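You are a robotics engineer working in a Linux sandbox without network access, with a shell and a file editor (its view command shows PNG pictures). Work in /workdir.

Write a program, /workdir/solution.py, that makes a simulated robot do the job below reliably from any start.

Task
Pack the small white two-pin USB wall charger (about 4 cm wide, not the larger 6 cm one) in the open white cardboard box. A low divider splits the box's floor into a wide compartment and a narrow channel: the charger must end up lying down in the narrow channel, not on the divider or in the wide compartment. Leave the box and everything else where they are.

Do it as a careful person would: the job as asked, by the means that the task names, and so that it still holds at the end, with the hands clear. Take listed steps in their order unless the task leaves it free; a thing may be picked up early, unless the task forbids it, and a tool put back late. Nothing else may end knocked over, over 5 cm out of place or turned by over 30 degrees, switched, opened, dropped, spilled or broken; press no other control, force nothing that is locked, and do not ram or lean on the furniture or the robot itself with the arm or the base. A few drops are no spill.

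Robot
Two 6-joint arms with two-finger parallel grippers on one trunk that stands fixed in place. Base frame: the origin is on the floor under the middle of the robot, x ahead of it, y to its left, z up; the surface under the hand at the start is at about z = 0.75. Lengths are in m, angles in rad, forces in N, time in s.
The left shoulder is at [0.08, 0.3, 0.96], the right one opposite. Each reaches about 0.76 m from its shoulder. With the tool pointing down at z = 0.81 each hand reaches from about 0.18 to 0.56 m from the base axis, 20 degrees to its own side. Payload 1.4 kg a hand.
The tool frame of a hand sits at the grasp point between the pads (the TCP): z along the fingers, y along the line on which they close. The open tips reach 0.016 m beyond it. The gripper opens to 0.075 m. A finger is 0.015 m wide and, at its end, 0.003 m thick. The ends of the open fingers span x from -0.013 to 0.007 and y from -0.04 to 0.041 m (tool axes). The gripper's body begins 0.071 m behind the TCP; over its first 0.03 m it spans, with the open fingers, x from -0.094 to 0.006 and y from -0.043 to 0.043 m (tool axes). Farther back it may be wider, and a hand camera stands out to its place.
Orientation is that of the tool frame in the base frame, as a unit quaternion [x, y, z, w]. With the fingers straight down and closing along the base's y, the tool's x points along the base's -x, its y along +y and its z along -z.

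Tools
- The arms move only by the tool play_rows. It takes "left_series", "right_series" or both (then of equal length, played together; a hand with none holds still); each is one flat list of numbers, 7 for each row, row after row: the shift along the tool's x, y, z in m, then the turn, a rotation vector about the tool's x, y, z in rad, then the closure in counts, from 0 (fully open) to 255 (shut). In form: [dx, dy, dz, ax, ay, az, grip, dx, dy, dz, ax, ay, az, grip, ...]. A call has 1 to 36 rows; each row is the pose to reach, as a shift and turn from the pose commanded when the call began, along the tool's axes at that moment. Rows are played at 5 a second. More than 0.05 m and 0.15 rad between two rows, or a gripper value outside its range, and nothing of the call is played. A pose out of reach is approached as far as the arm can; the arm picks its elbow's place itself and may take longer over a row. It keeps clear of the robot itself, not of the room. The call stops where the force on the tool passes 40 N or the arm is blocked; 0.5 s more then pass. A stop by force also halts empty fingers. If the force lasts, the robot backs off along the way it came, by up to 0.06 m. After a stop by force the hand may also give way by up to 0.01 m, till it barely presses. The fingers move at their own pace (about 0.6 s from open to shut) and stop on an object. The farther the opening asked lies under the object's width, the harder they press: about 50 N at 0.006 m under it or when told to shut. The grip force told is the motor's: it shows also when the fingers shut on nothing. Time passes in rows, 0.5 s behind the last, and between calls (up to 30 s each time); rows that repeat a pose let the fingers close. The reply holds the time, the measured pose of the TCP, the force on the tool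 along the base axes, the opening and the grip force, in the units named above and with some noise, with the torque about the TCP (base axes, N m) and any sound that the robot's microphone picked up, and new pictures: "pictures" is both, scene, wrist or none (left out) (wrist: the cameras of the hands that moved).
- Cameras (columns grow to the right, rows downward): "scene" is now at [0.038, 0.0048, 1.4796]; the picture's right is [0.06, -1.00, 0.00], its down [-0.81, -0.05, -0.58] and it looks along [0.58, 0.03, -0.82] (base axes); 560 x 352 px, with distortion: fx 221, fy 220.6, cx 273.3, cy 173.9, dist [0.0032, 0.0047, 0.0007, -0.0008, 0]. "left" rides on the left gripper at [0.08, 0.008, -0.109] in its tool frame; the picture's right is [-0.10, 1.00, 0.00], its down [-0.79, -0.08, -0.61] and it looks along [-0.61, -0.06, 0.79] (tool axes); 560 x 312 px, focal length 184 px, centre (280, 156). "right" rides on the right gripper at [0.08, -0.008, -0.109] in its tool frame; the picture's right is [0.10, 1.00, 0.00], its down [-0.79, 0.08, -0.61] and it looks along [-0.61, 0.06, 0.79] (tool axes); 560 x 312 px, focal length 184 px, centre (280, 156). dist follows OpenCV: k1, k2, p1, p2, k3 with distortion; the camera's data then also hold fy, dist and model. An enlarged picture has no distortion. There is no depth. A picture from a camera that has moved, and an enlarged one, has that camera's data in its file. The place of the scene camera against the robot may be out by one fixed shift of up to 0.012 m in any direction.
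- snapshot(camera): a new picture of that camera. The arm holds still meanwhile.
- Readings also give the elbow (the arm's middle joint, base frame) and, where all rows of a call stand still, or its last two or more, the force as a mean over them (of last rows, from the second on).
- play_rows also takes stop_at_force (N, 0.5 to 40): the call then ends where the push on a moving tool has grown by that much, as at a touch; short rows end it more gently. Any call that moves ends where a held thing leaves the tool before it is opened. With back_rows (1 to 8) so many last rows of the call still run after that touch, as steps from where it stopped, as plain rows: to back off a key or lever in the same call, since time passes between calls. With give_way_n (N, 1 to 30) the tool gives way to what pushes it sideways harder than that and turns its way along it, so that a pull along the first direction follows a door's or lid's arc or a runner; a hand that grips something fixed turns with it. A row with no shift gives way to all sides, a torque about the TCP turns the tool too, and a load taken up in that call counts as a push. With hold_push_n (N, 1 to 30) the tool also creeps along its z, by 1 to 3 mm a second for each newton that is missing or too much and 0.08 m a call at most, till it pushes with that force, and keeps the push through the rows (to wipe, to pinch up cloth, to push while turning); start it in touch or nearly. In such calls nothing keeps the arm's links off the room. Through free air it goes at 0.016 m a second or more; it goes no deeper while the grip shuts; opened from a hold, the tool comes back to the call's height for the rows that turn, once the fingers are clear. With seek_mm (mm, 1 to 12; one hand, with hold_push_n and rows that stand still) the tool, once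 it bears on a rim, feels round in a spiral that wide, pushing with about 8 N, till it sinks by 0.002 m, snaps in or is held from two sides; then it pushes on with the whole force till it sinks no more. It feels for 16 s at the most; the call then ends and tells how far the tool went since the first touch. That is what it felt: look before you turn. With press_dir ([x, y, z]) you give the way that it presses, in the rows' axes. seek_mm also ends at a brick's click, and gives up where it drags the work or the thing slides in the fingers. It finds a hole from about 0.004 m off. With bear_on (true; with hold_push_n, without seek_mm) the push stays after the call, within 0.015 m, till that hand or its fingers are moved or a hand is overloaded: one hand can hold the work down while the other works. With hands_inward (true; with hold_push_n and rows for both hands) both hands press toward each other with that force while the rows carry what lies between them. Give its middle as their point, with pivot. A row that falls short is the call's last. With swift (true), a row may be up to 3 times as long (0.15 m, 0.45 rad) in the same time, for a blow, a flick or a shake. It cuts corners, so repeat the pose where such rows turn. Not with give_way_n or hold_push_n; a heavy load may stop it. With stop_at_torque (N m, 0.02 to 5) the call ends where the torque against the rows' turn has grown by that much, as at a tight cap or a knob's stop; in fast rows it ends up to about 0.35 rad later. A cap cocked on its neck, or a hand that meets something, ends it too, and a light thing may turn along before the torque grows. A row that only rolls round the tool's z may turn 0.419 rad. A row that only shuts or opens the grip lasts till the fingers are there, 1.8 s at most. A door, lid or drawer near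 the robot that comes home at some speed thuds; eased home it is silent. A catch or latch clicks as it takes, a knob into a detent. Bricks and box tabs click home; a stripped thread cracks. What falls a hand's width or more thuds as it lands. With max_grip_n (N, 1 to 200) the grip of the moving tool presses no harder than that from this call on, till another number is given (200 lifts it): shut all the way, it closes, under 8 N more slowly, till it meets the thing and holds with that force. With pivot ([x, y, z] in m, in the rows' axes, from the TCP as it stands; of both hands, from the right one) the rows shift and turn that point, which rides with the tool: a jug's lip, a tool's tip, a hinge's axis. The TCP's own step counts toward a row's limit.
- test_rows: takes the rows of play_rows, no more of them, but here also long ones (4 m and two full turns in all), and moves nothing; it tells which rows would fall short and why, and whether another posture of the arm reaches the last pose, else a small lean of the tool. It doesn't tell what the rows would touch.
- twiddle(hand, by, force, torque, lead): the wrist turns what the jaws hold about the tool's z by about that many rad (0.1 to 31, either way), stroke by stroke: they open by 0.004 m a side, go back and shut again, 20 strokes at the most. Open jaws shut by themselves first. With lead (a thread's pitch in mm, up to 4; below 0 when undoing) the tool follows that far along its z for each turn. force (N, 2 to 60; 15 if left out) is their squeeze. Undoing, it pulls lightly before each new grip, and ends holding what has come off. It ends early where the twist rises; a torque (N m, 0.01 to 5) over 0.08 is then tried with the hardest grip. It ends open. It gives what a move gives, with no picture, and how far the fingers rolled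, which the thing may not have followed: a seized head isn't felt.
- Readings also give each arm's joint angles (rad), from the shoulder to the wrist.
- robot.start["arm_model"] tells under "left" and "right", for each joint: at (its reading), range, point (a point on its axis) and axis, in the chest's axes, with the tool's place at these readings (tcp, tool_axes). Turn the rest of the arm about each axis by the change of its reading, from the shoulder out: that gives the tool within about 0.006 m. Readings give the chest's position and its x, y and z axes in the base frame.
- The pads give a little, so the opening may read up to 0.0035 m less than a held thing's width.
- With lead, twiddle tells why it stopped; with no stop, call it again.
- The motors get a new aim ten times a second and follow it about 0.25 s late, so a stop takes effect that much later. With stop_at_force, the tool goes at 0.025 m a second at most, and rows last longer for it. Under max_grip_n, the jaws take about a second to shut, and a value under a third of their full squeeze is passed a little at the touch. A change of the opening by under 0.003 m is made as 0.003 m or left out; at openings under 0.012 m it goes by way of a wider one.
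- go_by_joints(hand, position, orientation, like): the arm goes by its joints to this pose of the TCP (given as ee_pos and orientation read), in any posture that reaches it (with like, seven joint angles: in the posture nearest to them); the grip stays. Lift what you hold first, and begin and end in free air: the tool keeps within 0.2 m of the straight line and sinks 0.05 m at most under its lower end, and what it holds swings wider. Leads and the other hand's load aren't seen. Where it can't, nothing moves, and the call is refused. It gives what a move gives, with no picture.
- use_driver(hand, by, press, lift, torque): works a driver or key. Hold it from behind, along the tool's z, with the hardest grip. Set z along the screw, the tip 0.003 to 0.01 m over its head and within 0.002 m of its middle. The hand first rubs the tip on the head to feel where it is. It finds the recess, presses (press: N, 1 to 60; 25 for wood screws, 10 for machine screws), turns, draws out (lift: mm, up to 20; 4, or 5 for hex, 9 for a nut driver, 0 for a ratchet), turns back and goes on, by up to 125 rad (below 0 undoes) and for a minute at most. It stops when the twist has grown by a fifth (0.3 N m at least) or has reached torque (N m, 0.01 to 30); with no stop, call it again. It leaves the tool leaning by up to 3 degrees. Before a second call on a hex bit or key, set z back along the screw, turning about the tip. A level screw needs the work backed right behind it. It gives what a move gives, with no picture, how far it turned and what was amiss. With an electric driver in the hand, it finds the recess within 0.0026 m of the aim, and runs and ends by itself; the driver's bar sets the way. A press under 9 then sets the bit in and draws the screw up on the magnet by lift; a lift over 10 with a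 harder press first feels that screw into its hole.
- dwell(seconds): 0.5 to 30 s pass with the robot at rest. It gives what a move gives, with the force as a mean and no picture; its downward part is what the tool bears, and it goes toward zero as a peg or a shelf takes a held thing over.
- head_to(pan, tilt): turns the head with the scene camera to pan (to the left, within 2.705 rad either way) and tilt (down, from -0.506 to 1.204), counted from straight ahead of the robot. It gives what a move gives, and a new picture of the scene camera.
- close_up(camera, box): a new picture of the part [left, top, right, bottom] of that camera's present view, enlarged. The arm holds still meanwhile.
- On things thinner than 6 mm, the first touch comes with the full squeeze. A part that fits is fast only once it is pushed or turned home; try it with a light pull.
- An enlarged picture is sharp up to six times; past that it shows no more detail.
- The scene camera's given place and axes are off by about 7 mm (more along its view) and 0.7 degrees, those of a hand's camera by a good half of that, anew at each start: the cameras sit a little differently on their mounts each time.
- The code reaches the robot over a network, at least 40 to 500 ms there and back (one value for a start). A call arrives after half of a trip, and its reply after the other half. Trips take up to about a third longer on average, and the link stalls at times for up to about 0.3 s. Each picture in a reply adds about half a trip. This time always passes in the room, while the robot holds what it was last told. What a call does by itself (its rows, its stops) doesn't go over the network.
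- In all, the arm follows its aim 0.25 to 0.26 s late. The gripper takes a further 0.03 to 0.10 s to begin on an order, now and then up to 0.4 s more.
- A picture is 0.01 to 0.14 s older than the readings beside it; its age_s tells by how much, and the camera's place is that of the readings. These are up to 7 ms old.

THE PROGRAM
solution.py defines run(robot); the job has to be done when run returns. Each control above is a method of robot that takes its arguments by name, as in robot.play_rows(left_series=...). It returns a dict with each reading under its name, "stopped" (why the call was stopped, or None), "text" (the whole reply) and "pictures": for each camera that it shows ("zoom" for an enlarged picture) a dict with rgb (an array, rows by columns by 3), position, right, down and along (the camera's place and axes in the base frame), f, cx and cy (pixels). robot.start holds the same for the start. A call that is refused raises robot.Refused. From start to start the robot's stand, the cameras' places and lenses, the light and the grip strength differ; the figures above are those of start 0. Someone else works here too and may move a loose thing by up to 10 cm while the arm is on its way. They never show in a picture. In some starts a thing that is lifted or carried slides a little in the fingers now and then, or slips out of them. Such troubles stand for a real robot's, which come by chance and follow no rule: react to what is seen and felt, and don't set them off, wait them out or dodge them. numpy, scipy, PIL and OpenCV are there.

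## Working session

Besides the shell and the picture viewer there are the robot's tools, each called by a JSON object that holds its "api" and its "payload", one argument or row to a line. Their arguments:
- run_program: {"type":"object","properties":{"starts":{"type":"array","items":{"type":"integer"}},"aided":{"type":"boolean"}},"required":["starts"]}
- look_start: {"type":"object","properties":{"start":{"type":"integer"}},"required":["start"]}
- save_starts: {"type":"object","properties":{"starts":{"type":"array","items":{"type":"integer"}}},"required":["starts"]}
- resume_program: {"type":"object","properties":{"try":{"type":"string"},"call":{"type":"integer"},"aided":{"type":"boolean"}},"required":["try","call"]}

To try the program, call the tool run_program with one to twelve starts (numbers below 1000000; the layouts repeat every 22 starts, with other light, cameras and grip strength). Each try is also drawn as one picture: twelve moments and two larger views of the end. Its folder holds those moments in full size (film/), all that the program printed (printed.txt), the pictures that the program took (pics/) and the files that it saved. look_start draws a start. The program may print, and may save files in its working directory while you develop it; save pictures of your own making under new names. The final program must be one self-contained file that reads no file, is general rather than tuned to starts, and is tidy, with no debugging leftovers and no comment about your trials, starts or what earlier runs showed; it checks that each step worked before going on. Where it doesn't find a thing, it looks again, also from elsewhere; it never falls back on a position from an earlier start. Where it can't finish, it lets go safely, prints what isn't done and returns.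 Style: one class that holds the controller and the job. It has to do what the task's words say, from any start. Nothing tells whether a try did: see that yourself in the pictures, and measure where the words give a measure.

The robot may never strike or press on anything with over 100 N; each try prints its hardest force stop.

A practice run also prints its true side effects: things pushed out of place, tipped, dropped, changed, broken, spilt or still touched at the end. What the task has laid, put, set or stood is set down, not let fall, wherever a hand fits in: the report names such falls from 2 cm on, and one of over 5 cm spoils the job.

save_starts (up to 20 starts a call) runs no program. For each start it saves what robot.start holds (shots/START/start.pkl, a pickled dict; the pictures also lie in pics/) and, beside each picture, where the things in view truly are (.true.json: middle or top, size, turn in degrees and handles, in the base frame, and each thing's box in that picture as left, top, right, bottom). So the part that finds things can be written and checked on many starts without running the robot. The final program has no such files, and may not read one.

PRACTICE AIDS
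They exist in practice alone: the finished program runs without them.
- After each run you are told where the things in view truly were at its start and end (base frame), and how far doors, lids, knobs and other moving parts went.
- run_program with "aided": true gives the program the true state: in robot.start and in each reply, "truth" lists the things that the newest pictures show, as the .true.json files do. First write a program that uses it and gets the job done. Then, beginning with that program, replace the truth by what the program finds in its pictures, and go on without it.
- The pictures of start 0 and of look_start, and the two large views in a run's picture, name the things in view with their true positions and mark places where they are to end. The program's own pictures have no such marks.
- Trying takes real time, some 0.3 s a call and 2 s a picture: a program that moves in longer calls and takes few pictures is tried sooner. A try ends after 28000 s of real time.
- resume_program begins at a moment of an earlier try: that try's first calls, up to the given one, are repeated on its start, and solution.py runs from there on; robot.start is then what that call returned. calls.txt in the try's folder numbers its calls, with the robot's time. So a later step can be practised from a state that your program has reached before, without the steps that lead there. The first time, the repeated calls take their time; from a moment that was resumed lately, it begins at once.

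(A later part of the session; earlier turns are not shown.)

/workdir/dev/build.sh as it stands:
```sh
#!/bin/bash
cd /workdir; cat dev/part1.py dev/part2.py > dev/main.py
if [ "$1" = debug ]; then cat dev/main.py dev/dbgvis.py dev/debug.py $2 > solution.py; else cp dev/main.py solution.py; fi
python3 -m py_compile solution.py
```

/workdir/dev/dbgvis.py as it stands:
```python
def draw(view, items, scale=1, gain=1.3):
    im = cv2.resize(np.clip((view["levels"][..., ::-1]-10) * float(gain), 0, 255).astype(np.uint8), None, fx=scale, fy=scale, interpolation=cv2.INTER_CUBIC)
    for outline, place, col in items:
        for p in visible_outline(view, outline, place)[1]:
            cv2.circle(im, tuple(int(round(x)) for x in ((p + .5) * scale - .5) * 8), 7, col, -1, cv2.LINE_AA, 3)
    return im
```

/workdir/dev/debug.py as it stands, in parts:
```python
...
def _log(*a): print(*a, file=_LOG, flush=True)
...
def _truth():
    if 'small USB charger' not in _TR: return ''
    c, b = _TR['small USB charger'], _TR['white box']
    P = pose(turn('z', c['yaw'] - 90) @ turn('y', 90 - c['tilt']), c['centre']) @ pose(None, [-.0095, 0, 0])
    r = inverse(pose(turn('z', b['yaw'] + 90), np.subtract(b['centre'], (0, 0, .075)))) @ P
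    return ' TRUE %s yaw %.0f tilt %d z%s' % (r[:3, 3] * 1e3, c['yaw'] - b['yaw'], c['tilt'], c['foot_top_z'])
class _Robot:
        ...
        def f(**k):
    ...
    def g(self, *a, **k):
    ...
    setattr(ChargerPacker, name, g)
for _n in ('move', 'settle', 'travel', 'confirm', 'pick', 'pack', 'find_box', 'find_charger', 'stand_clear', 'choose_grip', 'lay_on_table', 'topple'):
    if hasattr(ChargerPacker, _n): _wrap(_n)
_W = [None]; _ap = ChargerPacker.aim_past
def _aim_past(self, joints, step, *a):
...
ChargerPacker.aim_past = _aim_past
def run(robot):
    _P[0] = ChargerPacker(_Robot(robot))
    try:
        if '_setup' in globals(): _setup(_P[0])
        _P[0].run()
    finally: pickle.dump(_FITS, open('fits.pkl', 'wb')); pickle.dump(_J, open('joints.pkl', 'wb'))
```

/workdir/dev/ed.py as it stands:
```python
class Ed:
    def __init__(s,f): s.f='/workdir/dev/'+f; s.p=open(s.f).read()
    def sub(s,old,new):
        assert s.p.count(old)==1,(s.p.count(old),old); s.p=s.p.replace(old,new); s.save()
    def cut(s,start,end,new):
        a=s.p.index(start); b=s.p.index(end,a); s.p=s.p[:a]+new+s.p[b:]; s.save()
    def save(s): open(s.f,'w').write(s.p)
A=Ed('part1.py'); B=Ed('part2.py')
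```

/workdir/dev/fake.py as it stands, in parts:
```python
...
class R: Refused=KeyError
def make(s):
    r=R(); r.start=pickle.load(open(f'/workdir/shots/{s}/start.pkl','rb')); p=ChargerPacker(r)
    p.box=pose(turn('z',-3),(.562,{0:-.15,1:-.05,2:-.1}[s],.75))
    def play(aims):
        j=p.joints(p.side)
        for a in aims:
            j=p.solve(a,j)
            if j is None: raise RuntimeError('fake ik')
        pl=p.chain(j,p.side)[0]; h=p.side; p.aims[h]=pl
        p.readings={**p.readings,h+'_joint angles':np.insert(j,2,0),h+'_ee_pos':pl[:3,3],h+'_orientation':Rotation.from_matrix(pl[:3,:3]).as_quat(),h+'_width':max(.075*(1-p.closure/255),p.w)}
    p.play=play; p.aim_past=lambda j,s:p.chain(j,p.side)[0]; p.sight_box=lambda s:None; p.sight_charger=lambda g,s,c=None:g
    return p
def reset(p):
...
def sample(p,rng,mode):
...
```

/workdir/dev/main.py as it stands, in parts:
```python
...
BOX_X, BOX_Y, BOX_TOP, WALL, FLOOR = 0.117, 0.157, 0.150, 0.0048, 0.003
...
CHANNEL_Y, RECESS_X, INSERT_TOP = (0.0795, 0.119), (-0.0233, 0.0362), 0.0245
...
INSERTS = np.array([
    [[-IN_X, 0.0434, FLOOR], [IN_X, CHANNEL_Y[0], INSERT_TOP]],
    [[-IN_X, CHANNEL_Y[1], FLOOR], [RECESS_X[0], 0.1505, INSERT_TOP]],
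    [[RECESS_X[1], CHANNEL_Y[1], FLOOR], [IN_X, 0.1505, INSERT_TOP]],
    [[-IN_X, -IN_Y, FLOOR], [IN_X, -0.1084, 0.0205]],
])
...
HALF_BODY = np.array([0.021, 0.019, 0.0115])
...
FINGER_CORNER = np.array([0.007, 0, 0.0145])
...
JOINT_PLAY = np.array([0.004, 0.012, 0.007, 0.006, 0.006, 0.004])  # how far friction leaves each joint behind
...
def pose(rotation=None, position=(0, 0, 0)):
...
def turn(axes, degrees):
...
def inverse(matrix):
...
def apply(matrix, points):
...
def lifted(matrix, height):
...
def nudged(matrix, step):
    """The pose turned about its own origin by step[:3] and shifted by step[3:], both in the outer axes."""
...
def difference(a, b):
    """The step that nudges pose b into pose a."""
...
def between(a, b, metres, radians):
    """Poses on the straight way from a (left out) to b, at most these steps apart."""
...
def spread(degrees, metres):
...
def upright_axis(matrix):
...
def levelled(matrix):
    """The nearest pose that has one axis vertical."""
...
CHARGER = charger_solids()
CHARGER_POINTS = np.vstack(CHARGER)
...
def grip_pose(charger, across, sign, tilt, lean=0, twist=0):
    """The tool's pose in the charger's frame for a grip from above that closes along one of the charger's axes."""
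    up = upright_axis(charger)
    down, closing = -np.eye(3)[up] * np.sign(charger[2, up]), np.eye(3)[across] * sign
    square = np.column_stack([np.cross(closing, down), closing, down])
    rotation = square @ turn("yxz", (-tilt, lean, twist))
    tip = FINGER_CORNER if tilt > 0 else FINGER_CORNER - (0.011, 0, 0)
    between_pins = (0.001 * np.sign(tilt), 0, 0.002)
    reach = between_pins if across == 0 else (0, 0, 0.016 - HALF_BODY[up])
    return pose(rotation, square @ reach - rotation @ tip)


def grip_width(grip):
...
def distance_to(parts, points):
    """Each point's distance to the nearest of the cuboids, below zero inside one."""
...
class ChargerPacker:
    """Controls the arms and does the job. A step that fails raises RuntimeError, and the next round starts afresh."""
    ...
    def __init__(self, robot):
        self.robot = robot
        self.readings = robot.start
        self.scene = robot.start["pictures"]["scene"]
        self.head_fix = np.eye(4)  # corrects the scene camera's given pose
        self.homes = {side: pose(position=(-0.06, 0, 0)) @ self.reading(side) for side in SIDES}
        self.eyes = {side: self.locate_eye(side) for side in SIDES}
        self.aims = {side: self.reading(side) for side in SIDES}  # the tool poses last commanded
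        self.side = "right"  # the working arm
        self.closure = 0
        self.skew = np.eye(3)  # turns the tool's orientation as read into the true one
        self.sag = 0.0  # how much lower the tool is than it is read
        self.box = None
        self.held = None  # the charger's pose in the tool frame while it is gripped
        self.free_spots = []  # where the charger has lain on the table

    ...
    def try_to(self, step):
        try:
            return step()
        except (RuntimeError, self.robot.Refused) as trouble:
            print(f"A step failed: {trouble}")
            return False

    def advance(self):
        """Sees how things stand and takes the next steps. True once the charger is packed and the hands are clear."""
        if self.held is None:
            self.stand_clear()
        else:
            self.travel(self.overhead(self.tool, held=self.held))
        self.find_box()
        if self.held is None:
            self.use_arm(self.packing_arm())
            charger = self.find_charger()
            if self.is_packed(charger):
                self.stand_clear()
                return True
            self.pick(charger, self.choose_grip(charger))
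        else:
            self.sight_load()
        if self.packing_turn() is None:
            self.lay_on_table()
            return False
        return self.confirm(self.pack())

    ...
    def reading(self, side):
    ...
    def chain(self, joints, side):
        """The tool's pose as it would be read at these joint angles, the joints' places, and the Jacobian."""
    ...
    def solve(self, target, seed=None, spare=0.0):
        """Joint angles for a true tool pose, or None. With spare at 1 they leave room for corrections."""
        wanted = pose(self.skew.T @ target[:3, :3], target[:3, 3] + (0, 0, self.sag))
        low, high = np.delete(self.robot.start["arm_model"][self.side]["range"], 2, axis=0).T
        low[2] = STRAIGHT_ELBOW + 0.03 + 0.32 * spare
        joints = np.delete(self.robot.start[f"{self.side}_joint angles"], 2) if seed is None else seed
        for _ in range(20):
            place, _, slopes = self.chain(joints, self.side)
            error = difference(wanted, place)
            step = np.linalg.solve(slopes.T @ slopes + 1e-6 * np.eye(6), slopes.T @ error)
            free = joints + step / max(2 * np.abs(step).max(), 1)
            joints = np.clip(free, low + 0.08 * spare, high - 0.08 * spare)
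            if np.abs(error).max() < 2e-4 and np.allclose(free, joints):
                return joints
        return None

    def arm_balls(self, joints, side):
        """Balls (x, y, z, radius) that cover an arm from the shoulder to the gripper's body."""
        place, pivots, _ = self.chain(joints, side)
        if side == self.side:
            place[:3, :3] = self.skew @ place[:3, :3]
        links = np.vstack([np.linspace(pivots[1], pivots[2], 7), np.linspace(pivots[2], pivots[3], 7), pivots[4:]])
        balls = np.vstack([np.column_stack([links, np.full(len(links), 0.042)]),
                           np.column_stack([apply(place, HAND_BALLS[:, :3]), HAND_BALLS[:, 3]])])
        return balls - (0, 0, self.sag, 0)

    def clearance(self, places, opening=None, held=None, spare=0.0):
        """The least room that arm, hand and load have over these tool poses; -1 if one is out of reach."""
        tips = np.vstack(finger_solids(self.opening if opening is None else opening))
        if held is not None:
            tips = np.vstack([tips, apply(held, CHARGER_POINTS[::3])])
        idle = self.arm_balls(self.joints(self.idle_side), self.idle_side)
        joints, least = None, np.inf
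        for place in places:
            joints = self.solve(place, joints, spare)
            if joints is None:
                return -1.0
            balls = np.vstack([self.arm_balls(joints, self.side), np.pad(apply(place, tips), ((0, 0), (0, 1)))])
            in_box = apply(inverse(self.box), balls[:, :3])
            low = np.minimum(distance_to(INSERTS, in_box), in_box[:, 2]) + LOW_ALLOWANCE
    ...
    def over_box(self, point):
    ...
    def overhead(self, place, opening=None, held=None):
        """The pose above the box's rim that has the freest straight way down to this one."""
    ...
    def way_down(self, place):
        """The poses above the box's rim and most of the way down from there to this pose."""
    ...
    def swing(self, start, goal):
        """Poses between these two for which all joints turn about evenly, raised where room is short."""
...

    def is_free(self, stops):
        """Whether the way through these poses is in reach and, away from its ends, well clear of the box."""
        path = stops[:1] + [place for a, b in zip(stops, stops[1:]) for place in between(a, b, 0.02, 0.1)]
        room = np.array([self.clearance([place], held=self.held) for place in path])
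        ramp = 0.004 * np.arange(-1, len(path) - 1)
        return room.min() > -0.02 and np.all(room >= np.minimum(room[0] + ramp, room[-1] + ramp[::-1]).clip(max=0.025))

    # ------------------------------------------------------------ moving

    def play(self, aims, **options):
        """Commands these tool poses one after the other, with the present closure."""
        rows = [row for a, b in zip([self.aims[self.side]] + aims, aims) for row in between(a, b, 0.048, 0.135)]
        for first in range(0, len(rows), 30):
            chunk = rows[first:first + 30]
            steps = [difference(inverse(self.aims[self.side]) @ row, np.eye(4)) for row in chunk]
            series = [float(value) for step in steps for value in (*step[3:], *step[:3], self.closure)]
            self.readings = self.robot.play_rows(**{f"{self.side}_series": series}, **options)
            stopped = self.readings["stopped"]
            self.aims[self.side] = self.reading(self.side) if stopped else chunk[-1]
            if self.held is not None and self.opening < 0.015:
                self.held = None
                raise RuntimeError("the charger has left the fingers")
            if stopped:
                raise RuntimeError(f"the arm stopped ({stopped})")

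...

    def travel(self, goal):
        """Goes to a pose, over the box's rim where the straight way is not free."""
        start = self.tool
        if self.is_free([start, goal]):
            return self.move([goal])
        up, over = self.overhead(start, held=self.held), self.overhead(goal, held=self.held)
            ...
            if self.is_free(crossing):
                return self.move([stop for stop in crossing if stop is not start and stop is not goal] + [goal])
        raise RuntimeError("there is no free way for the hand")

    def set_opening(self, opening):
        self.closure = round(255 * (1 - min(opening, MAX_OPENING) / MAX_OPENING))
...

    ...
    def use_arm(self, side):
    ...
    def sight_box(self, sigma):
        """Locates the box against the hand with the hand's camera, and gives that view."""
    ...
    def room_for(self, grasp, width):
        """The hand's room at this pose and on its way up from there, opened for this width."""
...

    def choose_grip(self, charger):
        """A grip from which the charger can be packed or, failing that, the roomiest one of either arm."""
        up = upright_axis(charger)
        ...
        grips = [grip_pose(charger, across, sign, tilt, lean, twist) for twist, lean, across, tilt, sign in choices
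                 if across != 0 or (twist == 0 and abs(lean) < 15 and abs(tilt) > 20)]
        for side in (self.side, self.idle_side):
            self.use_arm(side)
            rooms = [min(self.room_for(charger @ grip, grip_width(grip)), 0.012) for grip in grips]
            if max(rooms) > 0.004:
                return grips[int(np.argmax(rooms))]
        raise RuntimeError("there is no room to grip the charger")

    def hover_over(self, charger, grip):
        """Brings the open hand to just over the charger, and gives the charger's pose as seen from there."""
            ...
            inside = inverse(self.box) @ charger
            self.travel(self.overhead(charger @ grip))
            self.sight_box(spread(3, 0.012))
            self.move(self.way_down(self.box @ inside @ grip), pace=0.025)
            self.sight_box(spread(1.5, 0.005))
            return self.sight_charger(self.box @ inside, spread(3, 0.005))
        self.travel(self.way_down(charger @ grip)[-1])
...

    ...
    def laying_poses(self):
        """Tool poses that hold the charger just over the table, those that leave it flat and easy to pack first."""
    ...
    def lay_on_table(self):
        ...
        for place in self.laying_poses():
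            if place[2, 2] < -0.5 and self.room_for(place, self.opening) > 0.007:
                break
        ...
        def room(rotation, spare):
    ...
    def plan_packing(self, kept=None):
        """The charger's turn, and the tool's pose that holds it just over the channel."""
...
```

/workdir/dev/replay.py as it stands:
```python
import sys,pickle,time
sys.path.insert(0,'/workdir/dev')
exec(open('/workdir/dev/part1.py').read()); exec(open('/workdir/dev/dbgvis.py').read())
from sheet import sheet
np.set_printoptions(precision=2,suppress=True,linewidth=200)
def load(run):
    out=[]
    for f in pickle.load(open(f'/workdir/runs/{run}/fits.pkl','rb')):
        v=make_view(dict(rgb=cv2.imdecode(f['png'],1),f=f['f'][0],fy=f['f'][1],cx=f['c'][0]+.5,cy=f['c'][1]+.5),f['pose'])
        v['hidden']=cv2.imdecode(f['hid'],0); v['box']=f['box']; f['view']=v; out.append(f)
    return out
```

```bash
cd /workdir && python3 - <<'E'
exec(open('/workdir/dev/ed.py').read())
B.sub("""        self.side = "right"  # the working arm
""","""        self.doubt = 0.15  # the share of a move's error that is put down to not knowing that pose exactly
        self.side = "right"  # the working arm
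""")
B.cut("            stopped = self.readings[\"stopped\"]","    def travel(self, goal):",'''            self.aims[self.side] = chunk[-1]
            lost = self.held is not None and self.opening < 0.015
            if lost:
                self.held = None
            if self.readings["stopped"] or np.linalg.norm(difference(chunk[-1], self.reading(self.side))[3:]) > 0.03:
                self.aims[self.side], self.doubt = self.reading(self.side), 0.8
                raise RuntimeError(f"the arm stopped ({self.readings['stopped'] or 'short of its goal'})")
            if lost:
                raise RuntimeError("the charger has left the fingers")

    def steer(self, postures):
        """Takes the joints through these angles, aiming past each by as much as friction leaves them behind."""
        steps = np.diff([self.joints(self.side), *postures], axis=0)
        self.play([self.chain(joints, self.side)[0] for joints in postures + JOINT_PLAY * (steps / 0.002).clip(-1, 1)])
        error = difference(self.reading(self.side), self.chain(postures[-1], self.side)[0])
        self.aims[self.side] = nudged(self.aims[self.side], self.doubt * error)
        self.doubt = max(self.doubt / (1 + self.doubt), 0.1)

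    def move(self, stops, pace=0.034):
        """Moves the tool straight through these true poses, by at most pace a row."""
        path = [place for a, b in zip([self.tool] + stops, stops) for place in between(a, b, pace, 0.11)]
        last = difference(([self.tool] + path)[-2], path[-1])
        if np.linalg.norm(last[3:]) > 0.012:
            path.insert(-1, nudged(path[-1], 0.3 * last))
        postures = [self.joints(self.side)]
        for place in path:
            postures.append(self.solve(place, postures[-1]))
            if postures[-1] is None:
                raise RuntimeError("a pose is out of reach")
        self.steer(postures[1:])

    def settle(self, goal):
        """Moves gently to a nearby pose. The last millimetres are made without the shoulder, which moves in jerks."""
        if np.abs(difference(goal, self.tool) / spread(3, 0.007)).max() > 1:
            self.move([goal], pace=0.012)
        scale = spread(1, 0.0005)
        for tolerance in (0.001, 0.0011, 0.0015, 0.002, 0.0028):
            error = difference(goal, self.tool)
            if np.abs(error / spread(2, tolerance)).max() < 1:
                break
            joints = self.joints(self.side)
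            slopes = self.chain(joints, self.side)[2] * (1, 0, 1, 1, 1, 1)
            self.steer([joints + np.linalg.lstsq(slopes / scale[:, None], error / scale, rcond=None)[0]])

''')
B.sub("""            self.pick(charger, self.choose_grip(charger))
""","""            grip = self.choose_grip(charger)
            if grip is None:
                self.drag(charger)
                return False
            self.pick(charger, grip)
""")
B.sub('''        raise RuntimeError("there is no room to grip the charger")
''','''        return None

    def drag(self, charger):
        """Draws the charger from the box's walls with a fingertip on its top; one that is in the open is tipped."""
        if not self.over_box(charger[:3, 3]):
            raise RuntimeError("there is no room to grip the charger")
        inside = inverse(self.box) @ charger
        x, y, _ = inside[:3, 3]
        way = np.clip((np.mean(RECESS_X) - x, np.clip(y, 0, np.mean(CHANNEL_Y)) - y, 0), -0.05, 0.05)
        if np.linalg.norm(way) < 0.009 or (upright_axis(inside) != 2 and abs(way[0]) < 0.009):
            way = (0, 0.025 * np.sign(y - CHANNEL_Y[0]), 0)
        body = apply(inside, CHARGER[0])
        top = body[body[:, 2] > body[:, 2].max() - 0.003].mean(0)
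        turns = [turn("yxz", (-tilt, 180 + lean, yaw))
                 for lean, tilt, yaw in itertools.product((0, 15, -15, 30, -30), (25, 10, 40, 52), range(0, 360, 30))]
        strokes = [[pose(rotation, end - rotation @ FINGER_CORNER) for end in (top, top + way)] for rotation in turns]
        stroke = self.roomiest(strokes, lambda ends: min(self.room_for(self.box @ end, 0) for end in ends))
        if stroke is None:
            raise RuntimeError("the charger is out of the fingers' reach")
        self.set_opening(0)
        self.enter_box(stroke[0])
        start, end = (self.box @ place for place in stroke)
        self.settle(lifted(start, 0.008))
        self.move([lifted(start, -0.004), lifted(end, -0.004), lifted(end, 0.025)], pace=0.008)
''')
B.sub("""        for side in (self.side, self.idle_side):
            self.use_arm(side)
            rooms = [min(self.room_for(charger @ grip, grip_width(grip)), 0.012) for grip in grips]
            if max(rooms) > 0.004:
                return grips[int(np.argmax(rooms))]
        return None
""","""        return self.roomiest(grips, lambda grip: self.room_for(charger @ grip, grip_width(grip)))
""")
B.sub("    def choose_grip(self, charger):",'''    def roomiest(self, options, room):
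        """The first option with ample room or else the roomiest, with a change of arms if need be; or None."""
        for side in (self.side, self.idle_side):
            self.use_arm(side)
            best = max(options, key=lambda option: min(room(option), 0.012))
            if room(best) > 0.004:
                return best
        self.use_arm(self.idle_side)
        return None

    def choose_grip(self, charger):''')
B.sub('''    def hover_over(self, charger, grip):''','''    def enter_box(self, inside):
        """Lowers the hand most of the way to this pose in the box's frame, locating the box on the way."""
        self.travel(self.overhead(self.box @ inside))
        self.sight_box(spread(3, 0.012))
        self.move(self.way_down(self.box @ inside), pace=0.025)
        self.sight_box(spread(1.5, 0.005))

    def hover_over(self, charger, grip):''')
B.sub("""            self.travel(self.overhead(charger @ grip))
            self.sight_box(spread(3, 0.012))
            self.move(self.way_down(self.box @ inside @ grip), pace=0.025)
            self.sight_box(spread(1.5, 0.005))
""","""            self.enter_box(inside @ grip)
""")
D=Ed('debug.py')
D.cut("_W = [None]","def run(robot):","""_W = [None]; _st = ChargerPacker.steer
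def _steer(self, postures):
    _W[0] = (postures[-1], postures[-1] - [self.joints(self.side), *postures][-2]); return _st(self, postures)
ChargerPacker.steer = _steer
""")
D.sub("'topple'","'drag'")
F=Ed('fake.py')
F.sub("p.aim_past=lambda j,s:p.chain(j,p.side)[0];","p.steer=lambda js:play([p.chain(j,p.side)[0] for j in js]);")
F.sub("for a in aims:\n            j=p.solve(a,j)\n            if j is None: raise RuntimeError('fake ik')","for a in aims:\n            k=p.solve(a,j); j=j if k is None else k")
E
cat > dev/t_grip.py <<'E'
exec(open('/workdir/dev/fake.py').read())
import builtins
P=[make(s) for s in range(3)]
mode=sys.argv[1]; rng=np.random.default_rng(int(sys.argv[2])); N=int(sys.argv[3]); only=[int(a) for a in sys.argv[4:]]
K=ChargerPacker
def fall(p,c):
    i=inverse(p.box)@c; h=HALF_BODY[upright_axis(i)]; i=levelled(i); i[2,3]=h+(FLOOR if p.over_box(c[:3,3]) else 0)
    if distance_to(INSERTS,apply(i,CHARGER_POINTS)).min()<-.001: i[2,3]=h+INSERT_TOP
    return p.box@i
for k in range(N):
    p=P[k%3]; reset(p); post,c=sample(p,rng,mode); W=[c]; log=[]
    if only and k not in only: continue
    i=inverse(p.box)@c; t=time.time()
    def pick(c,g): log.append('pick%s%d'%(p.side[0],np.abs(g[:3,1]).argmax())); p.w=grip_width(g); K.pick(p,c,g)
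    def release():
        e=K.release(p); p.w=0; log.append('rel')
        W[0]=fall(p,pose(turn('z',np.degrees(np.arctan2(e[1,0],e[0,0]))),e[:3,3])); return e
    def drag(c):
        log.append('drag'+p.side[0]); K.drag(p,c); tip=apply(p.tool,FINGER_CORNER); d=tip-c[:3,3]; Rm=c[:3,:3]
        if abs(d[:2]@c[:2,2])>.015: Rm=turn('z',np.degrees(np.arctan2(c[1,0],c[0,0])))
        W[0]=fall(p,pose(Rm,tip))
    p.pick,p.release,p.drag=pick,release,drag; p.find_box=lambda:None; p.find_charger=lambda:W[0]; p.ROUNDS=6
    def print(s):
        log.append('['+s.replace('A step failed: ','').replace('there is ','')[:22]+']')
        if only and 'failed' in s: import traceback; builtins.print([f'{f.name}:{f.lineno}' for f in traceback.extract_tb(sys.exc_info()[2])])
    p.run(); print=builtins.print
    if any('[' in l for l in log[:-1]) or 'Not' in log[-1] or only: print(k,k%3,'post',post,(i[:3,3]*1e3).round(),'yaw %.0f'%np.degrees(np.arctan2(i[1,0],i[0,0])),' '.join(log),'%.0fs'%(time.time()-t),flush=True)
print('done')
E
export OMP_NUM_THREADS=1; timeout 570 python3 dev/t_grip.py box 1 50 > /tmp/a.txt 2>&1 & timeout 570 python3 dev/t_grip.py box 0 50; wait; echo; cat /tmp/a.txt
```

```text
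1 1 post 0 [-40. -22.  14.] yaw -23 dragr [the charger is out of ] dragr [the charger is out of ] dragr [the charger is out of ] dragr [the charger is out of ] dragr [the charger is out of ] dragr [the charger is out of ] [Not done: the charger ] 57s
9 0 post 0 [ -27. -110.   36.] yaw -21 dragr [the charger is out of ] dragr [the charger is out of ] dragr [the charger is out of ] dragr [the charger is out of ] dragr [the charger is out of ] dragr [the charger is out of ] [Not done: the charger ] 55s
11 2 post 0 [52. -1. 14.] yaw -2 dragr dragr dragr dragr dragr dragr [Not done: the charger ] 59s
14 2 post 2 [ 96. 128.  45.] yaw -12 dragr [the charger is out of ] dragr [the charger is out of ] dragr [the charger is out of ] dragr [the charger is out of ] dragr [the charger is out of ] dragr [the charger is out of ] [Not done: the charger ] 74s
19 1 post 0 [-48. -72.  14.] yaw 155 dragr [the charger is out of ] dragr [the charger is out of ] dragr [the charger is out of ] dragr [the charger is out of ] dragr [the charger is out of ] dragr [the charger is out of ] [Not done: the charger ] 57s
20 2 post 1 [-75. -59.  22.] yaw 81 dragr [the charger is out of ] dragr [the charger is out of ] dragr [the charger is out of ] dragr [the charger is out of ] dragr [the charger is out of ] dragr [the charger is out of ] [Not done: the charger ] 50s
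22 1 post 0 [-45.  57.  36.] yaw 149 pickr1 rel [a pose is out of reach] pickr0 rel [The charger lies in th] 5s
26 2 post 0 [-37. -89.  14.] yaw -2 pickr0 rel [a pose is out of reach] pickr0 rel [The charger lies in th] 6s
29 2 post 1 [-21. 115.  22.] yaw 60 pickr2 [no free way for the ha] [no free way for the ha] [no free way for the ha] [no free way for the ha] [no free way for the ha] [no free way for the ha] [no free way for the ha] [no free way for the ha] rel [Not done: the charger ] 8s
30 0 post 0 [-61.   7.  14.] yaw -152 pickr0 [no free way for the ha] [no free way for the ha] [no free way for the ha] [no free way for the ha] [no free way for the ha] [no free way for the ha] [no free way for the ha] [no free way for the ha] rel [Not done: the charger ] 14s

0 0 post 0 [-71. 126.  36.] yaw -18 dragr [the charger is out of ] dragr [the charger is out of ] dragr [the charger is out of ] dragr [the charger is out of ] dragr [the charger is out of ] dragr [the charger is out of ] [Not done: the charger ] 55s
4 1 post 0 [-59. -67.  14.] yaw 145 dragr [the charger is out of ] dragr [the charger is out of ] dragr [the charger is out of ] dragr [the charger is out of ] dragr [the charger is out of ] dragr [the charger is out of ] [Not done: the charger ] 54s
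7 1 post 0 [  -8. -123.   36.] yaw -30 dragr [the charger is out of ] dragr [the charger is out of ] dragr [the charger is out of ] dragr [the charger is out of ] dragr [the charger is out of ] dragr [the charger is out of ] [Not done: the charger ] 54s
23 2 post 0 [-43. -52.  14.] yaw 132 dragr [the charger is out of ] dragr [the charger is out of ] dragr [the charger is out of ] dragr [the charger is out of ] dragr [the charger is out of ] dragr [the charger is out of ] [Not done: the charger ] 59s
25 1 post 0 [38.  0. 14.] yaw -30 pickr0 rel [the charger does not l] [The charger lies in th] 5s
38 2 post 0 [-69.   3.  14.] yaw -140 dragr [the charger is out of ] dragr [the charger is out of ] dragr [the charger is out of ] dragr [the charger is out of ] dragr [the charger is out of ] dragr [the charger is out of ] [Not done: the charger ] 54s
40 1 post 0 [-76. -39.  14.] yaw -15 dragr [the charger is out of ] dragr [the charger is out of ] dragr [the charger is out of ] dragr [the charger is out of ] dragr [the charger is out of ] dragr [the charger is out of ] [Not done: the charger ] 53s
```

```bash
cd /workdir && cat > /tmp/m.py <<'E'
exec(open('/workdir/dev/fake.py').read())
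p=make(2); reset(p); p.side=sys.argv[1]
ang=list(itertools.product((0, 15, -15, 30, -30), (25, 10, 40, 52,-10,-25), range(0, 360, 30)))
for x in (50,0,-40,-75):
    row=[]
    for y in (120,60,0,-40,-75,-120):
        top=np.array([x,y,26 if -100<y<30 else 47.5])*1e-3; ok=[];n0=0
        for lean,tilt,yaw in ang:
            Rm=turn("yxz", (-tilt, 180 + lean, yaw)); pl=p.box@pose(Rm,top-Rm@FINGER_CORNER)
            if p.clearance([pl],.016,spare=.8)>.004:
                n0+=1
                if p.room_for(pl,0)>.004: ok.append((lean,tilt,yaw))
        row.append('%2d/%2d %-14s'%(len(ok),n0,str(ok[0]).replace(' ','') if ok else ''))
    print(p.side[0],'%4d'%x,' '.join(row),flush=True)
E
export OMP_NUM_THREADS=1; python3 /tmp/m.py left > /tmp/a.txt & python3 /tmp/m.py right; wait; cat /tmp/a.txt
```

```text
r   50  9/ 9 (0,52,240)     23/23 (0,40,210)     25/28 (0,40,150)     19/19 (0,40,150)     10/12 (0,40,150)     13/14 (0,52,120)    
r    0 11/11 (0,52,240)     24/26 (0,40,240)     10/10 (0,25,240)      6/ 9 (0,40,120)      7/ 7 (0,25,120)     11/11 (0,10,270)    
r  -40 11/11 (0,40,270)     14/14 (0,25,270)      4/ 4 (0,25,300)      1/ 1 (0,10,90)       2/ 2 (0,25,90)       7/ 9 (0,10,270)    
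r  -75  4/ 5 (-15,10,180)   10/13 (0,10,180)      2/ 2 (0,-25,120)     0/ 0                 0/ 0                 5/ 5 (0,-10,240)   
l   50  2/ 2 (-30,-10,60)    0/ 0                 3/ 3 (15,52,150)     2/ 2 (-30,52,90)     0/ 0                 0/ 0               
l    0  0/ 0                 0/ 0                 0/ 0                 2/ 2 (0,52,120)      0/ 0                 0/ 0               
l  -40  0/ 1                 0/ 0                 0/ 0                 0/ 0                 0/ 0                 0/ 0               
l  -75  0/ 0                 0/ 1                 0/ 0                 0/ 0                 0/ 0                 0/ 0               
```

```bash
cd /workdir && python3 - <<'E'
exec(open('/workdir/dev/ed.py').read())
A.sub("between_pins = (0.001 * np.sign(tilt), 0, 0.002)","between_pins = (np.interp(tilt, (15, 40), (0.005, 0.001)), 0, np.interp(tilt, (15, 40), (0, 0.002)))")
B.sub("abs(lean) < 15 and abs(tilt) > 20","abs(lean) < 15 and tilt > 0")
B.sub("- y, 0), -0.05, 0.05)","- y, 0), -0.04, 0.04)")
B.sub("""        strokes = [[pose(rotation, end - rotation @ FINGER_CORNER) for end in (top, top + way)] for rotation in turns]
""","""        strokes = [[pose(rotation, end - rotation @ FINGER_CORNER) for end in (top, top + share * way)]
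                   for share in (1, 0.5) for rotation in turns]
""")
B.sub("way = (0, 0.025 * np.sign(y - CHANNEL_Y[0]), 0)","way = np.array([0, 0.025 * np.sign(y - CHANNEL_Y[0]), 0])")
E
cat > /tmp/d.py <<'E'
exec(open('/workdir/dev/fake.py').read())
P=[make(s) for s in range(3)]
rng=np.random.default_rng(0)
for k in range(40):
    p=P[k%3]; reset(p); post,c=sample(p,rng,'box')
    if k not in (29,30): continue
    g=p.choose_grip(c); p.w=grip_width(g); p.pick(c,g)
    for place in p.laying_poses():
        if place[2,2]<-.5 and p.room_for(place,p.opening)>.007: break
    goal=lifted(place,.03); up,over=p.overhead(p.tool,held=p.held),p.overhead(goal,held=p.held)
    print(k,'goal',goal[:3,3],goal[:3,2],p.solve(goal),'\n up',up[:3,3],p.solve(up,p.joints('right')),'\n over',over[:3,3],p.solve(over))
    st=[up,*p.swing(up,over),over]
    print(np.array([p.clearance([x],held=p.held) for a,b in zip(st,st[1:]) for x in between(a,b,.02,.1)])*1e3)
E
export OMP_NUM_THREADS=1; python3 /tmp/d.py & python3 dev/t_grip.py box 1 50 0 4 7 23 38 40 | cut -c1-200; python3 dev/t_grip.py box 0 50 1 9 11 19 20 | cut -c1-200; wait
```

```text
29 goal [0.33 0.01 0.82] [ 0.64 -0.49 -0.59] [1.15 1.09 1.08 1.28 2.48 0.62] 
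 up [ 0.55 -0.01  0.96] [ 0.37  0.9   0.77  0.91  0.82 -0.66] 
 over [0.31 0.02 0.96] [1.21 0.76 1.08 1.47 2.54 0.76]
[40.46 43.25 46.53 39.09 31.84 24.83 20.57 16.83  9.26  5.81  8.64 17.29 27.79 38.2  41.3  47.46 54.21 62.21 70.45 77.85 85.11 84.22 77.5  69.35]
0 0 post 0 [-71. 126.  36.] yaw -18 dragr pickr0 rel [The charger lies in th] 12s
['try_to:40', 'advance:60', 'drag:19', 'drag:465']
['try_to:40', 'advance:60', 'drag:19', 'drag:465']
['try_to:40', 'advance:60', 'drag:19', 'drag:465']
['try_to:40', 'advance:60', 'drag:19', 'drag:465']
['try_to:40', 'advance:60', 'drag:19', 'drag:465']
['try_to:40', 'advance:60', 'drag:19', 'drag:465']
4 1 post 0 [-59. -67.  14.] yaw 145 dragr [the charger is out of ] dragr [the charger is out of ] dragr [the charger is out of ] dragr [the charger is out of ] dragr [the charger is out of ] dragr [th
7 1 post 0 [  -8. -123.   36.] yaw -30 pickr0 rel pickr0 rel [The charger lies in th] 5s
23 2 post 0 [-43. -52.  14.] yaw 132 dragr pickr1 rel pickr0 rel [The charger lies in th] 17s
['try_to:40', 'advance:60', 'drag:19', 'drag:465']
['try_to:40', 'advance:60', 'drag:19', 'drag:465']
['try_to:40', 'advance:60', 'drag:19', 'drag:465']
['try_to:40', 'advance:60', 'drag:19', 'drag:465']
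['try_to:40', 'advance:60', 'drag:19', 'drag:465']
['try_to:40', 'advance:60', 'drag:19', 'drag:465']
38 2 post 0 [-69.   3.  14.] yaw -140 dragr [the charger is out of ] dragr [the charger is out of ] dragr [the charger is out of ] dragr [the charger is out of ] dragr [the charger is out of ] dragr [
['try_to:40', 'advance:60', 'drag:19', 'drag:465']
['try_to:40', 'advance:60', 'drag:19', 'drag:465']
['try_to:40', 'advance:60', 'drag:19', 'drag:465']
['try_to:40', 'advance:60', 'drag:19', 'drag:465']
['try_to:40', 'advance:60', 'drag:19', 'drag:465']
['try_to:40', 'advance:60', 'drag:19', 'drag:465']
40 1 post 0 [-76. -39.  14.] yaw -15 dragr [the charger is out of ] dragr [the charger is out of ] dragr [the charger is out of ] dragr [the charger is out of ] dragr [the charger is out of ] dragr [t
done
['try_to:40', 'advance:60', 'drag:19', 'drag:465']
['try_to:40', 'advance:60', 'drag:19', 'drag:465']
['try_to:40', 'advance:60', 'drag:19', 'drag:465']
['try_to:40', 'advance:60', 'drag:19', 'drag:465']
['try_to:40', 'advance:60', 'drag:19', 'drag:465']
['try_to:40', 'advance:60', 'drag:19', 'drag:465']
1 1 post 0 [-40. -22.  14.] yaw -23 dragr [the charger is out of ] dragr [the charger is out of ] dragr [the charger is out of ] dragr [the charger is out of ] dragr [the charger is out of ] dragr [th
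9 0 post 0 [ -27. -110.   36.] yaw -21 pickr0 rel pickr0 rel [The charger lies in th] 5s
11 2 post 0 [52. -1. 14.] yaw -2 dragr pickr0 rel pickr0 rel [The charger lies in th] 24s
['try_to:40', 'advance:60', 'drag:19', 'drag:465']
['try_to:40', 'advance:60', 'drag:19', 'drag:465']
['try_to:40', 'advance:60', 'drag:19', 'drag:465']
['try_to:40', 'advance:60', 'drag:19', 'drag:465']
['try_to:40', 'advance:60', 'drag:19', 'drag:465']
19 1 post 0 [-48. -72.  14.] yaw 155 dragr dragr [the charger is out of ] dragr [the charger is out of ] dragr [the charger is out of ] dragr [the charger is out of ] dragr [the charger is out of ] [N
20 2 post 1 [-75. -59.  22.] yaw 81 dragr pickr1 rel pickr0 rel [The charger lies in th] 16s
doneTraceback (most recent call last):
  File "/tmp/d.py", line 7, in <module>
    g=p.choose_grip(c); p.w=grip_width(g); p.pick(c,g)
                            ~~~~~~~~~~^^^
  File "<string>", line 198, in grip_width
TypeError: 'NoneType' object is not subscriptable
```

```bash
cd /workdir && python3 - <<'E'
exec(open('/workdir/dev/ed.py').read())
B.cut("    def travel(self, goal):","    def set_opening",'''    def travel(self, goal):
        stops = self.route(goal)
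        if not stops:
            raise RuntimeError("there is no free way for the hand")
        self.move(stops)

''')
B.sub("""    # ------------------------------------------------------------ moving
""",'''    def route(self, goal):
        """The stops of a free way to a pose, over the box's rim if need be; none if there is no such way."""
        start = self.tool
        if self.is_free([start, goal]):
            return [goal]
        up, over = self.overhead(start, held=self.held), self.overhead(goal, held=self.held)
        for crossing in ([up, goal], [start, over], [up, over], [up, *self.swing(up, over), over]):
            if self.is_free(crossing):
                return [stop for stop in crossing if stop is not start and stop is not goal] + [goal]
        return []

    # ------------------------------------------------------------ moving
''')
B.sub("self.room_for(place, self.opening) > 0.007:","self.room_for(place, self.opening) > 0.007 and self.route(lifted(place, 0.03)):")
E
cat > dev/sc_slip.py <<'E'


def _setup(p):
    """stop the arm and drop the charger somewhere along the real carry path, once"""
    rng = np.random.default_rng(int(p.robot.start['pictures']['scene']['rgb'].sum()))
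    def pack():
        del p.pack
        low = p.plan_packing()[1]; e = p.way_down(low)[0]
        u = rng.uniform(-2, 1)
        if u < -1: p.move([lifted(p.tool, .18 * (u + 2))])
        elif u < 0: p.travel(pose(position=(.07 * u, 0, 0)) @ e)
        else:
            p.travel(e); p.sight_box(spread(3, .012)); low = p.plan_packing()[1]; e = p.way_down(low)[0]
            p.move([e, nudged(e, .8 * u * difference(low, e))])
        _log('DROP', u); p.release(); p.set_opening(0)
        p.play([pose(position=(-.03, 0, .03)) @ p.aims[p.side]], stop_at_force=2)
        raise RuntimeError('hook drop')
    p.pack = pack
E
dev/build.sh debug dev/sc_slip.py
```

```text
(no output)
```

{"api": "run_program", "payload": {
  "starts": [25,26,27,28,29,30,31,32],
  "aided": true
}}

```text
start 25: the program ran to its end; ended at 378 s after 142 calls; force stops 0; side effects: small charger was dropped, not set down; small USB charger was let fall 15 cm into its place; picture: runs/015_start25/film.png
truly, at the start (base frame, m): small USB charger middle [0.331, -0.05, 0.761], turned -90.0 degrees; narrow box compartment top [0.567, -0.051, 0.753], turned -93.0 degrees; white box middle [0.562, -0.15, 0.825], turned -93.0 degrees; thick USB cable middle [0.67, 0.066, 0.759]; camera base middle [0.734, -0.044, 0.76], turned -128.0 degrees; battery charger cord middle [0.771, 0.102, 0.761]
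truly, at the end (base frame, m): small USB charger middle [0.563, -0.051, 0.765], turned 88.0 degrees; narrow box compartment top [0.567, -0.051, 0.753], turned -93.0 degrees; white box middle [0.562, -0.151, 0.825], turned -93.0 degrees; thick USB cable middle [0.67, 0.066, 0.759]; battery charger cord middle [0.771, 0.102, 0.761]; battery charger plug middle [0.739, 0.049, 0.755], turned 100.0 degrees
A step failed: the arm stopped (stopped in row 1 (right hand): the force on the tool changed by as much as was asked; the commanded pose now lies on the row's line, as far along as the tool got)
A step failed: the charger was not found
The charger lies in the narrow channel.

start 26: the program ran to its end; ended at 265 s after 136 calls; force stops 0; side effects: small charger was dropped, not set down; small USB charger was let fall 16 cm into its place; picture: runs/015_start26/film.png
truly, at the start (base frame, m): small USB charger middle [0.331, 0.05, 0.761], turned -90.0 degrees; narrow box compartment top [0.567, 0.049, 0.753], turned -93.0 degrees; white box middle [0.562, -0.05, 0.825], turned -93.0 degrees; thick USB cable middle [0.67, 0.166, 0.759]; battery charger plug middle [0.739, 0.149, 0.755], turned 100.0 degrees; battery charger cord middle [0.771, 0.202, 0.761]; cotton bud sachet middle [0.783, -0.181, 0.762], turned -34.0 degrees
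truly, at the end (base frame, m): small USB charger middle [0.572, 0.058, 0.765], turned 86.0 degrees; narrow box compartment top [0.576, 0.058, 0.753], turned -94.0 degrees; thick USB cable middle [0.67, 0.166, 0.759]; white box middle [0.569, -0.041, 0.825], turned -94.0 degrees; battery charger cord middle [0.771, 0.202, 0.761]
A step failed: the arm stopped (stopped in row 1 (right hand): the force on the tool changed by as much as was asked; the commanded pose now lies on the row's line, as far along as the tool got)
A step failed: the arm stopped (short of its goal)
The charger lies in the narrow channel.

start 27: the program ran to its end; ended at 174 s after 91 calls; force stops 0; side effects: none; picture: runs/015_start27/film.png
truly, at the start (base frame, m): small USB charger middle [0.331, 0.0, 0.761], turned -90.0 degrees; narrow box compartment top [0.567, -0.001, 0.753], turned -93.0 degrees; white box middle [0.562, -0.1, 0.825], turned -93.0 degrees; thick USB cable middle [0.67, 0.116, 0.759]; cotton bud sachet middle [0.783, -0.231, 0.762], turned -34.0 degrees; battery charger plug middle [0.739, 0.099, 0.755], turned 100.0 degrees; battery charger cord middle [0.771, 0.152, 0.761]
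truly, at the end (base frame, m): small USB charger middle [0.561, 0.001, 0.765], turned -92.0 degrees; narrow box compartment top [0.567, -0.001, 0.753], turned -93.0 degrees; white box middle [0.562, -0.1, 0.825], turned -93.0 degrees; thick USB cable middle [0.67, 0.116, 0.759]; battery charger plug middle [0.739, 0.099, 0.755], turned 100.0 degrees; battery charger cord middle [0.771, 0.152, 0.761]
A step failed: the arm stopped (stopped in row 1 (right hand): the force on the tool changed by as much as was asked; the commanded pose now lies on the row's line, as far along as the tool got)
The charger lies in the narrow channel.

start 28: the program ran to its end; ended at 165 s after 92 calls; force stops 0; side effects: small charger was dropped, not set down; small USB charger was let fall 7 cm into its place; picture: runs/015_start28/film.png
truly, at the start (base frame, m): small USB charger middle [0.331, -0.05, 0.761], turned -90.0 degrees; narrow box compartment top [0.567, -0.051, 0.753], turned -93.0 degrees; white box middle [0.562, -0.15, 0.825], turned -93.0 degrees; thick USB cable middle [0.67, 0.066, 0.759]; cotton bud sachet middle [0.783, -0.281, 0.762], turned -34.0 degrees; camera base middle [0.734, -0.044, 0.76], turned -128.0 degrees; battery charger cord middle [0.771, 0.102, 0.761]
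truly, at the end (base frame, m): small USB charger middle [0.562, -0.051, 0.765], turned 88.0 degrees; narrow box compartment top [0.567, -0.051, 0.753], turned -93.0 degrees; white box middle [0.563, -0.15, 0.825], turned -93.0 degrees; thick USB cable middle [0.67, 0.066, 0.759]; battery charger cord middle [0.771, 0.102, 0.761]; battery charger plug middle [0.739, 0.049, 0.755], turned 100.0 degrees
A step failed: the arm stopped (stopped in row 1 (right hand): the force on the tool changed by as much as was asked; the commanded pose now lies on the row's line, as far along as the tool got)
The charger lies in the narrow channel.

start 29: the program ran to its end; ended at 870 s after 221 calls; force stops 0; side effects: small charger was dropped, not set down; small USB charger was let fall 16 cm into its place; picture: runs/015_start29/film.png
truly, at the start (base frame, m): small USB charger middle [0.331, 0.05, 0.761], turned -90.0 degrees; narrow box compartment top [0.567, 0.049, 0.753], turned -93.0 degrees; white box middle [0.562, -0.05, 0.825], turned -93.0 degrees; thick USB cable middle [0.67, 0.166, 0.759]; battery charger cord middle [0.771, 0.202, 0.761]; cotton bud sachet middle [0.783, -0.181, 0.762], turned -34.0 degrees; battery charger middle [0.793, 0.119, 0.765], turned 178.0 degrees
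truly, at the end (base frame, m): small USB charger middle [0.525, 0.045, 0.773], turned 177.0 degrees; narrow box compartment top [0.567, 0.049, 0.753], turned -93.0 degrees; thick USB cable middle [0.67, 0.166, 0.759]; white box middle [0.563, -0.05, 0.825], turned -93.0 degrees; battery charger cord middle [0.771, 0.202, 0.761]
A step failed: the arm stopped (stopped in row 1 (right hand): the force on the tool changed by as much as was asked; the commanded pose now lies on the row's line, as far along as the tool got)
A step failed: the charger was not found
A step failed: the charger was not found
A step failed: the charger was not found
A step failed: the charger was not found
A step failed: the charger was not found
A step failed: the charger is out of the fingers' reach
A step failed: the charger is out of the fingers' reach
A step failed: the charger was not found
Not done: the charger was not seen lying in the narrow channel.

start 30: the program ran to its end; ended at 139 s after 77 calls; force stops 0; side effects: small charger was dropped, not set down; small USB charger was let fall 12 cm into its place; picture: runs/015_start30/film.png
truly, at the start (base frame, m): small USB charger middle [0.331, 0.0, 0.761], turned -90.0 degrees; narrow box compartment top [0.567, -0.001, 0.753], turned -93.0 degrees; white box middle [0.562, -0.1, 0.825], turned -93.0 degrees; thick USB cable middle [0.67, 0.116, 0.759]; cotton bud sachet middle [0.783, -0.231, 0.762], turned -34.0 degrees; battery charger cord middle [0.771, 0.152, 0.761]
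truly, at the end (base frame, m): small USB charger middle [0.561, -0.001, 0.765], turned -92.0 degrees; narrow box compartment top [0.567, -0.001, 0.753], turned -93.0 degrees; white box middle [0.562, -0.1, 0.825], turned -93.0 degrees; thick USB cable middle [0.67, 0.116, 0.759]; battery charger plug middle [0.739, 0.099, 0.755], turned 100.0 degrees; battery charger cord middle [0.771, 0.152, 0.761]
A step failed: the arm stopped (stopped in row 1 (right hand): the force on the tool changed by as much as was asked; the commanded pose now lies on the row's line, as far along as the tool got)
The charger lies in the narrow channel.

start 31: the program ran to its end; ended at 410 s after 232 calls; force stops 0; side effects: small charger is still touched; picture: runs/015_start31/film.png
truly, at the start (base frame, m): small USB charger middle [0.331, -0.05, 0.761], turned -90.0 degrees; narrow box compartment top [0.567, -0.051, 0.753], turned -93.0 degrees; white box middle [0.562, -0.15, 0.825], turned -93.0 degrees; thick USB cable middle [0.67, 0.066, 0.759]; battery charger cord middle [0.771, 0.102, 0.761]
truly, at the end (base frame, m): small USB charger middle [0.326, -0.303, 0.887], turned 96.0 degrees; narrow box compartment top [0.562, -0.056, 0.753], turned -92.0 degrees; white box middle [0.559, -0.155, 0.825], turned -92.0 degrees; thick USB cable middle [0.67, 0.066, 0.759]; battery charger cord middle [0.771, 0.102, 0.761]
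A step failed: the arm stopped (stopped in row 1 (right hand): the force on the tool changed by as much as was asked; the commanded pose now lies on the row's line, as far along as the tool got)
A step failed: the fingers did not line up with the charger
A step failed: the fingers did not line up with the charger
A step failed: the fingers did not line up with the charger
A step failed: the arm stopped (short of its goal)
A step failed: the arm stopped (short of its goal)
A step failed: the arm stopped (short of its goal)
A step failed: the arm stopped (short of its goal)
A step failed: the arm stopped (short of its goal)
A step failed: the arm stopped (short of its goal)
A step failed: the arm stopped (short of its goal)
A step failed: the arm stopped (short of its goal)
A step failed: the arm stopped (short of its goal)
Not done: the charger was not seen lying in the narrow channel.

start 32: the program ran to its end; ended at 648 s after 194 calls; force stops 0; side effects: small USB charger was let fall 4 cm into its place; picture: runs/015_start32/film.png
truly, at the start (base frame, m): small USB charger middle [0.331, 0.05, 0.761], turned -90.0 degrees; narrow box compartment top [0.567, 0.049, 0.753], turned -93.0 degrees; white box middle [0.562, -0.05, 0.825], turned -93.0 degrees; thick USB cable middle [0.67, 0.166, 0.759]; battery charger cord middle [0.771, 0.202, 0.761]; cotton bud sachet middle [0.783, -0.181, 0.762], turned -34.0 degrees; battery charger middle [0.793, 0.119, 0.765], turned 178.0 degrees
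truly, at the end (base frame, m): small USB charger middle [0.573, 0.049, 0.773], turned -171.0 degrees; narrow box compartment top [0.567, 0.049, 0.753], turned -93.0 degrees; thick USB cable middle [0.67, 0.166, 0.759]; white box middle [0.562, -0.05, 0.825], turned -93.0 degrees; battery charger cord middle [0.771, 0.202, 0.761]; battery charger middle [0.793, 0.119, 0.765], turned 178.0 degrees
A step failed: the arm stopped (stopped in row 1 (right hand): the force on the tool changed by as much as was asked; the commanded pose now lies on the row's line, as far along as the tool got)
A step failed: the box is not where it was
A step failed: the box was not found
A step failed: the box was not found
Not done: the charger was not seen lying in the narrow channel.
```

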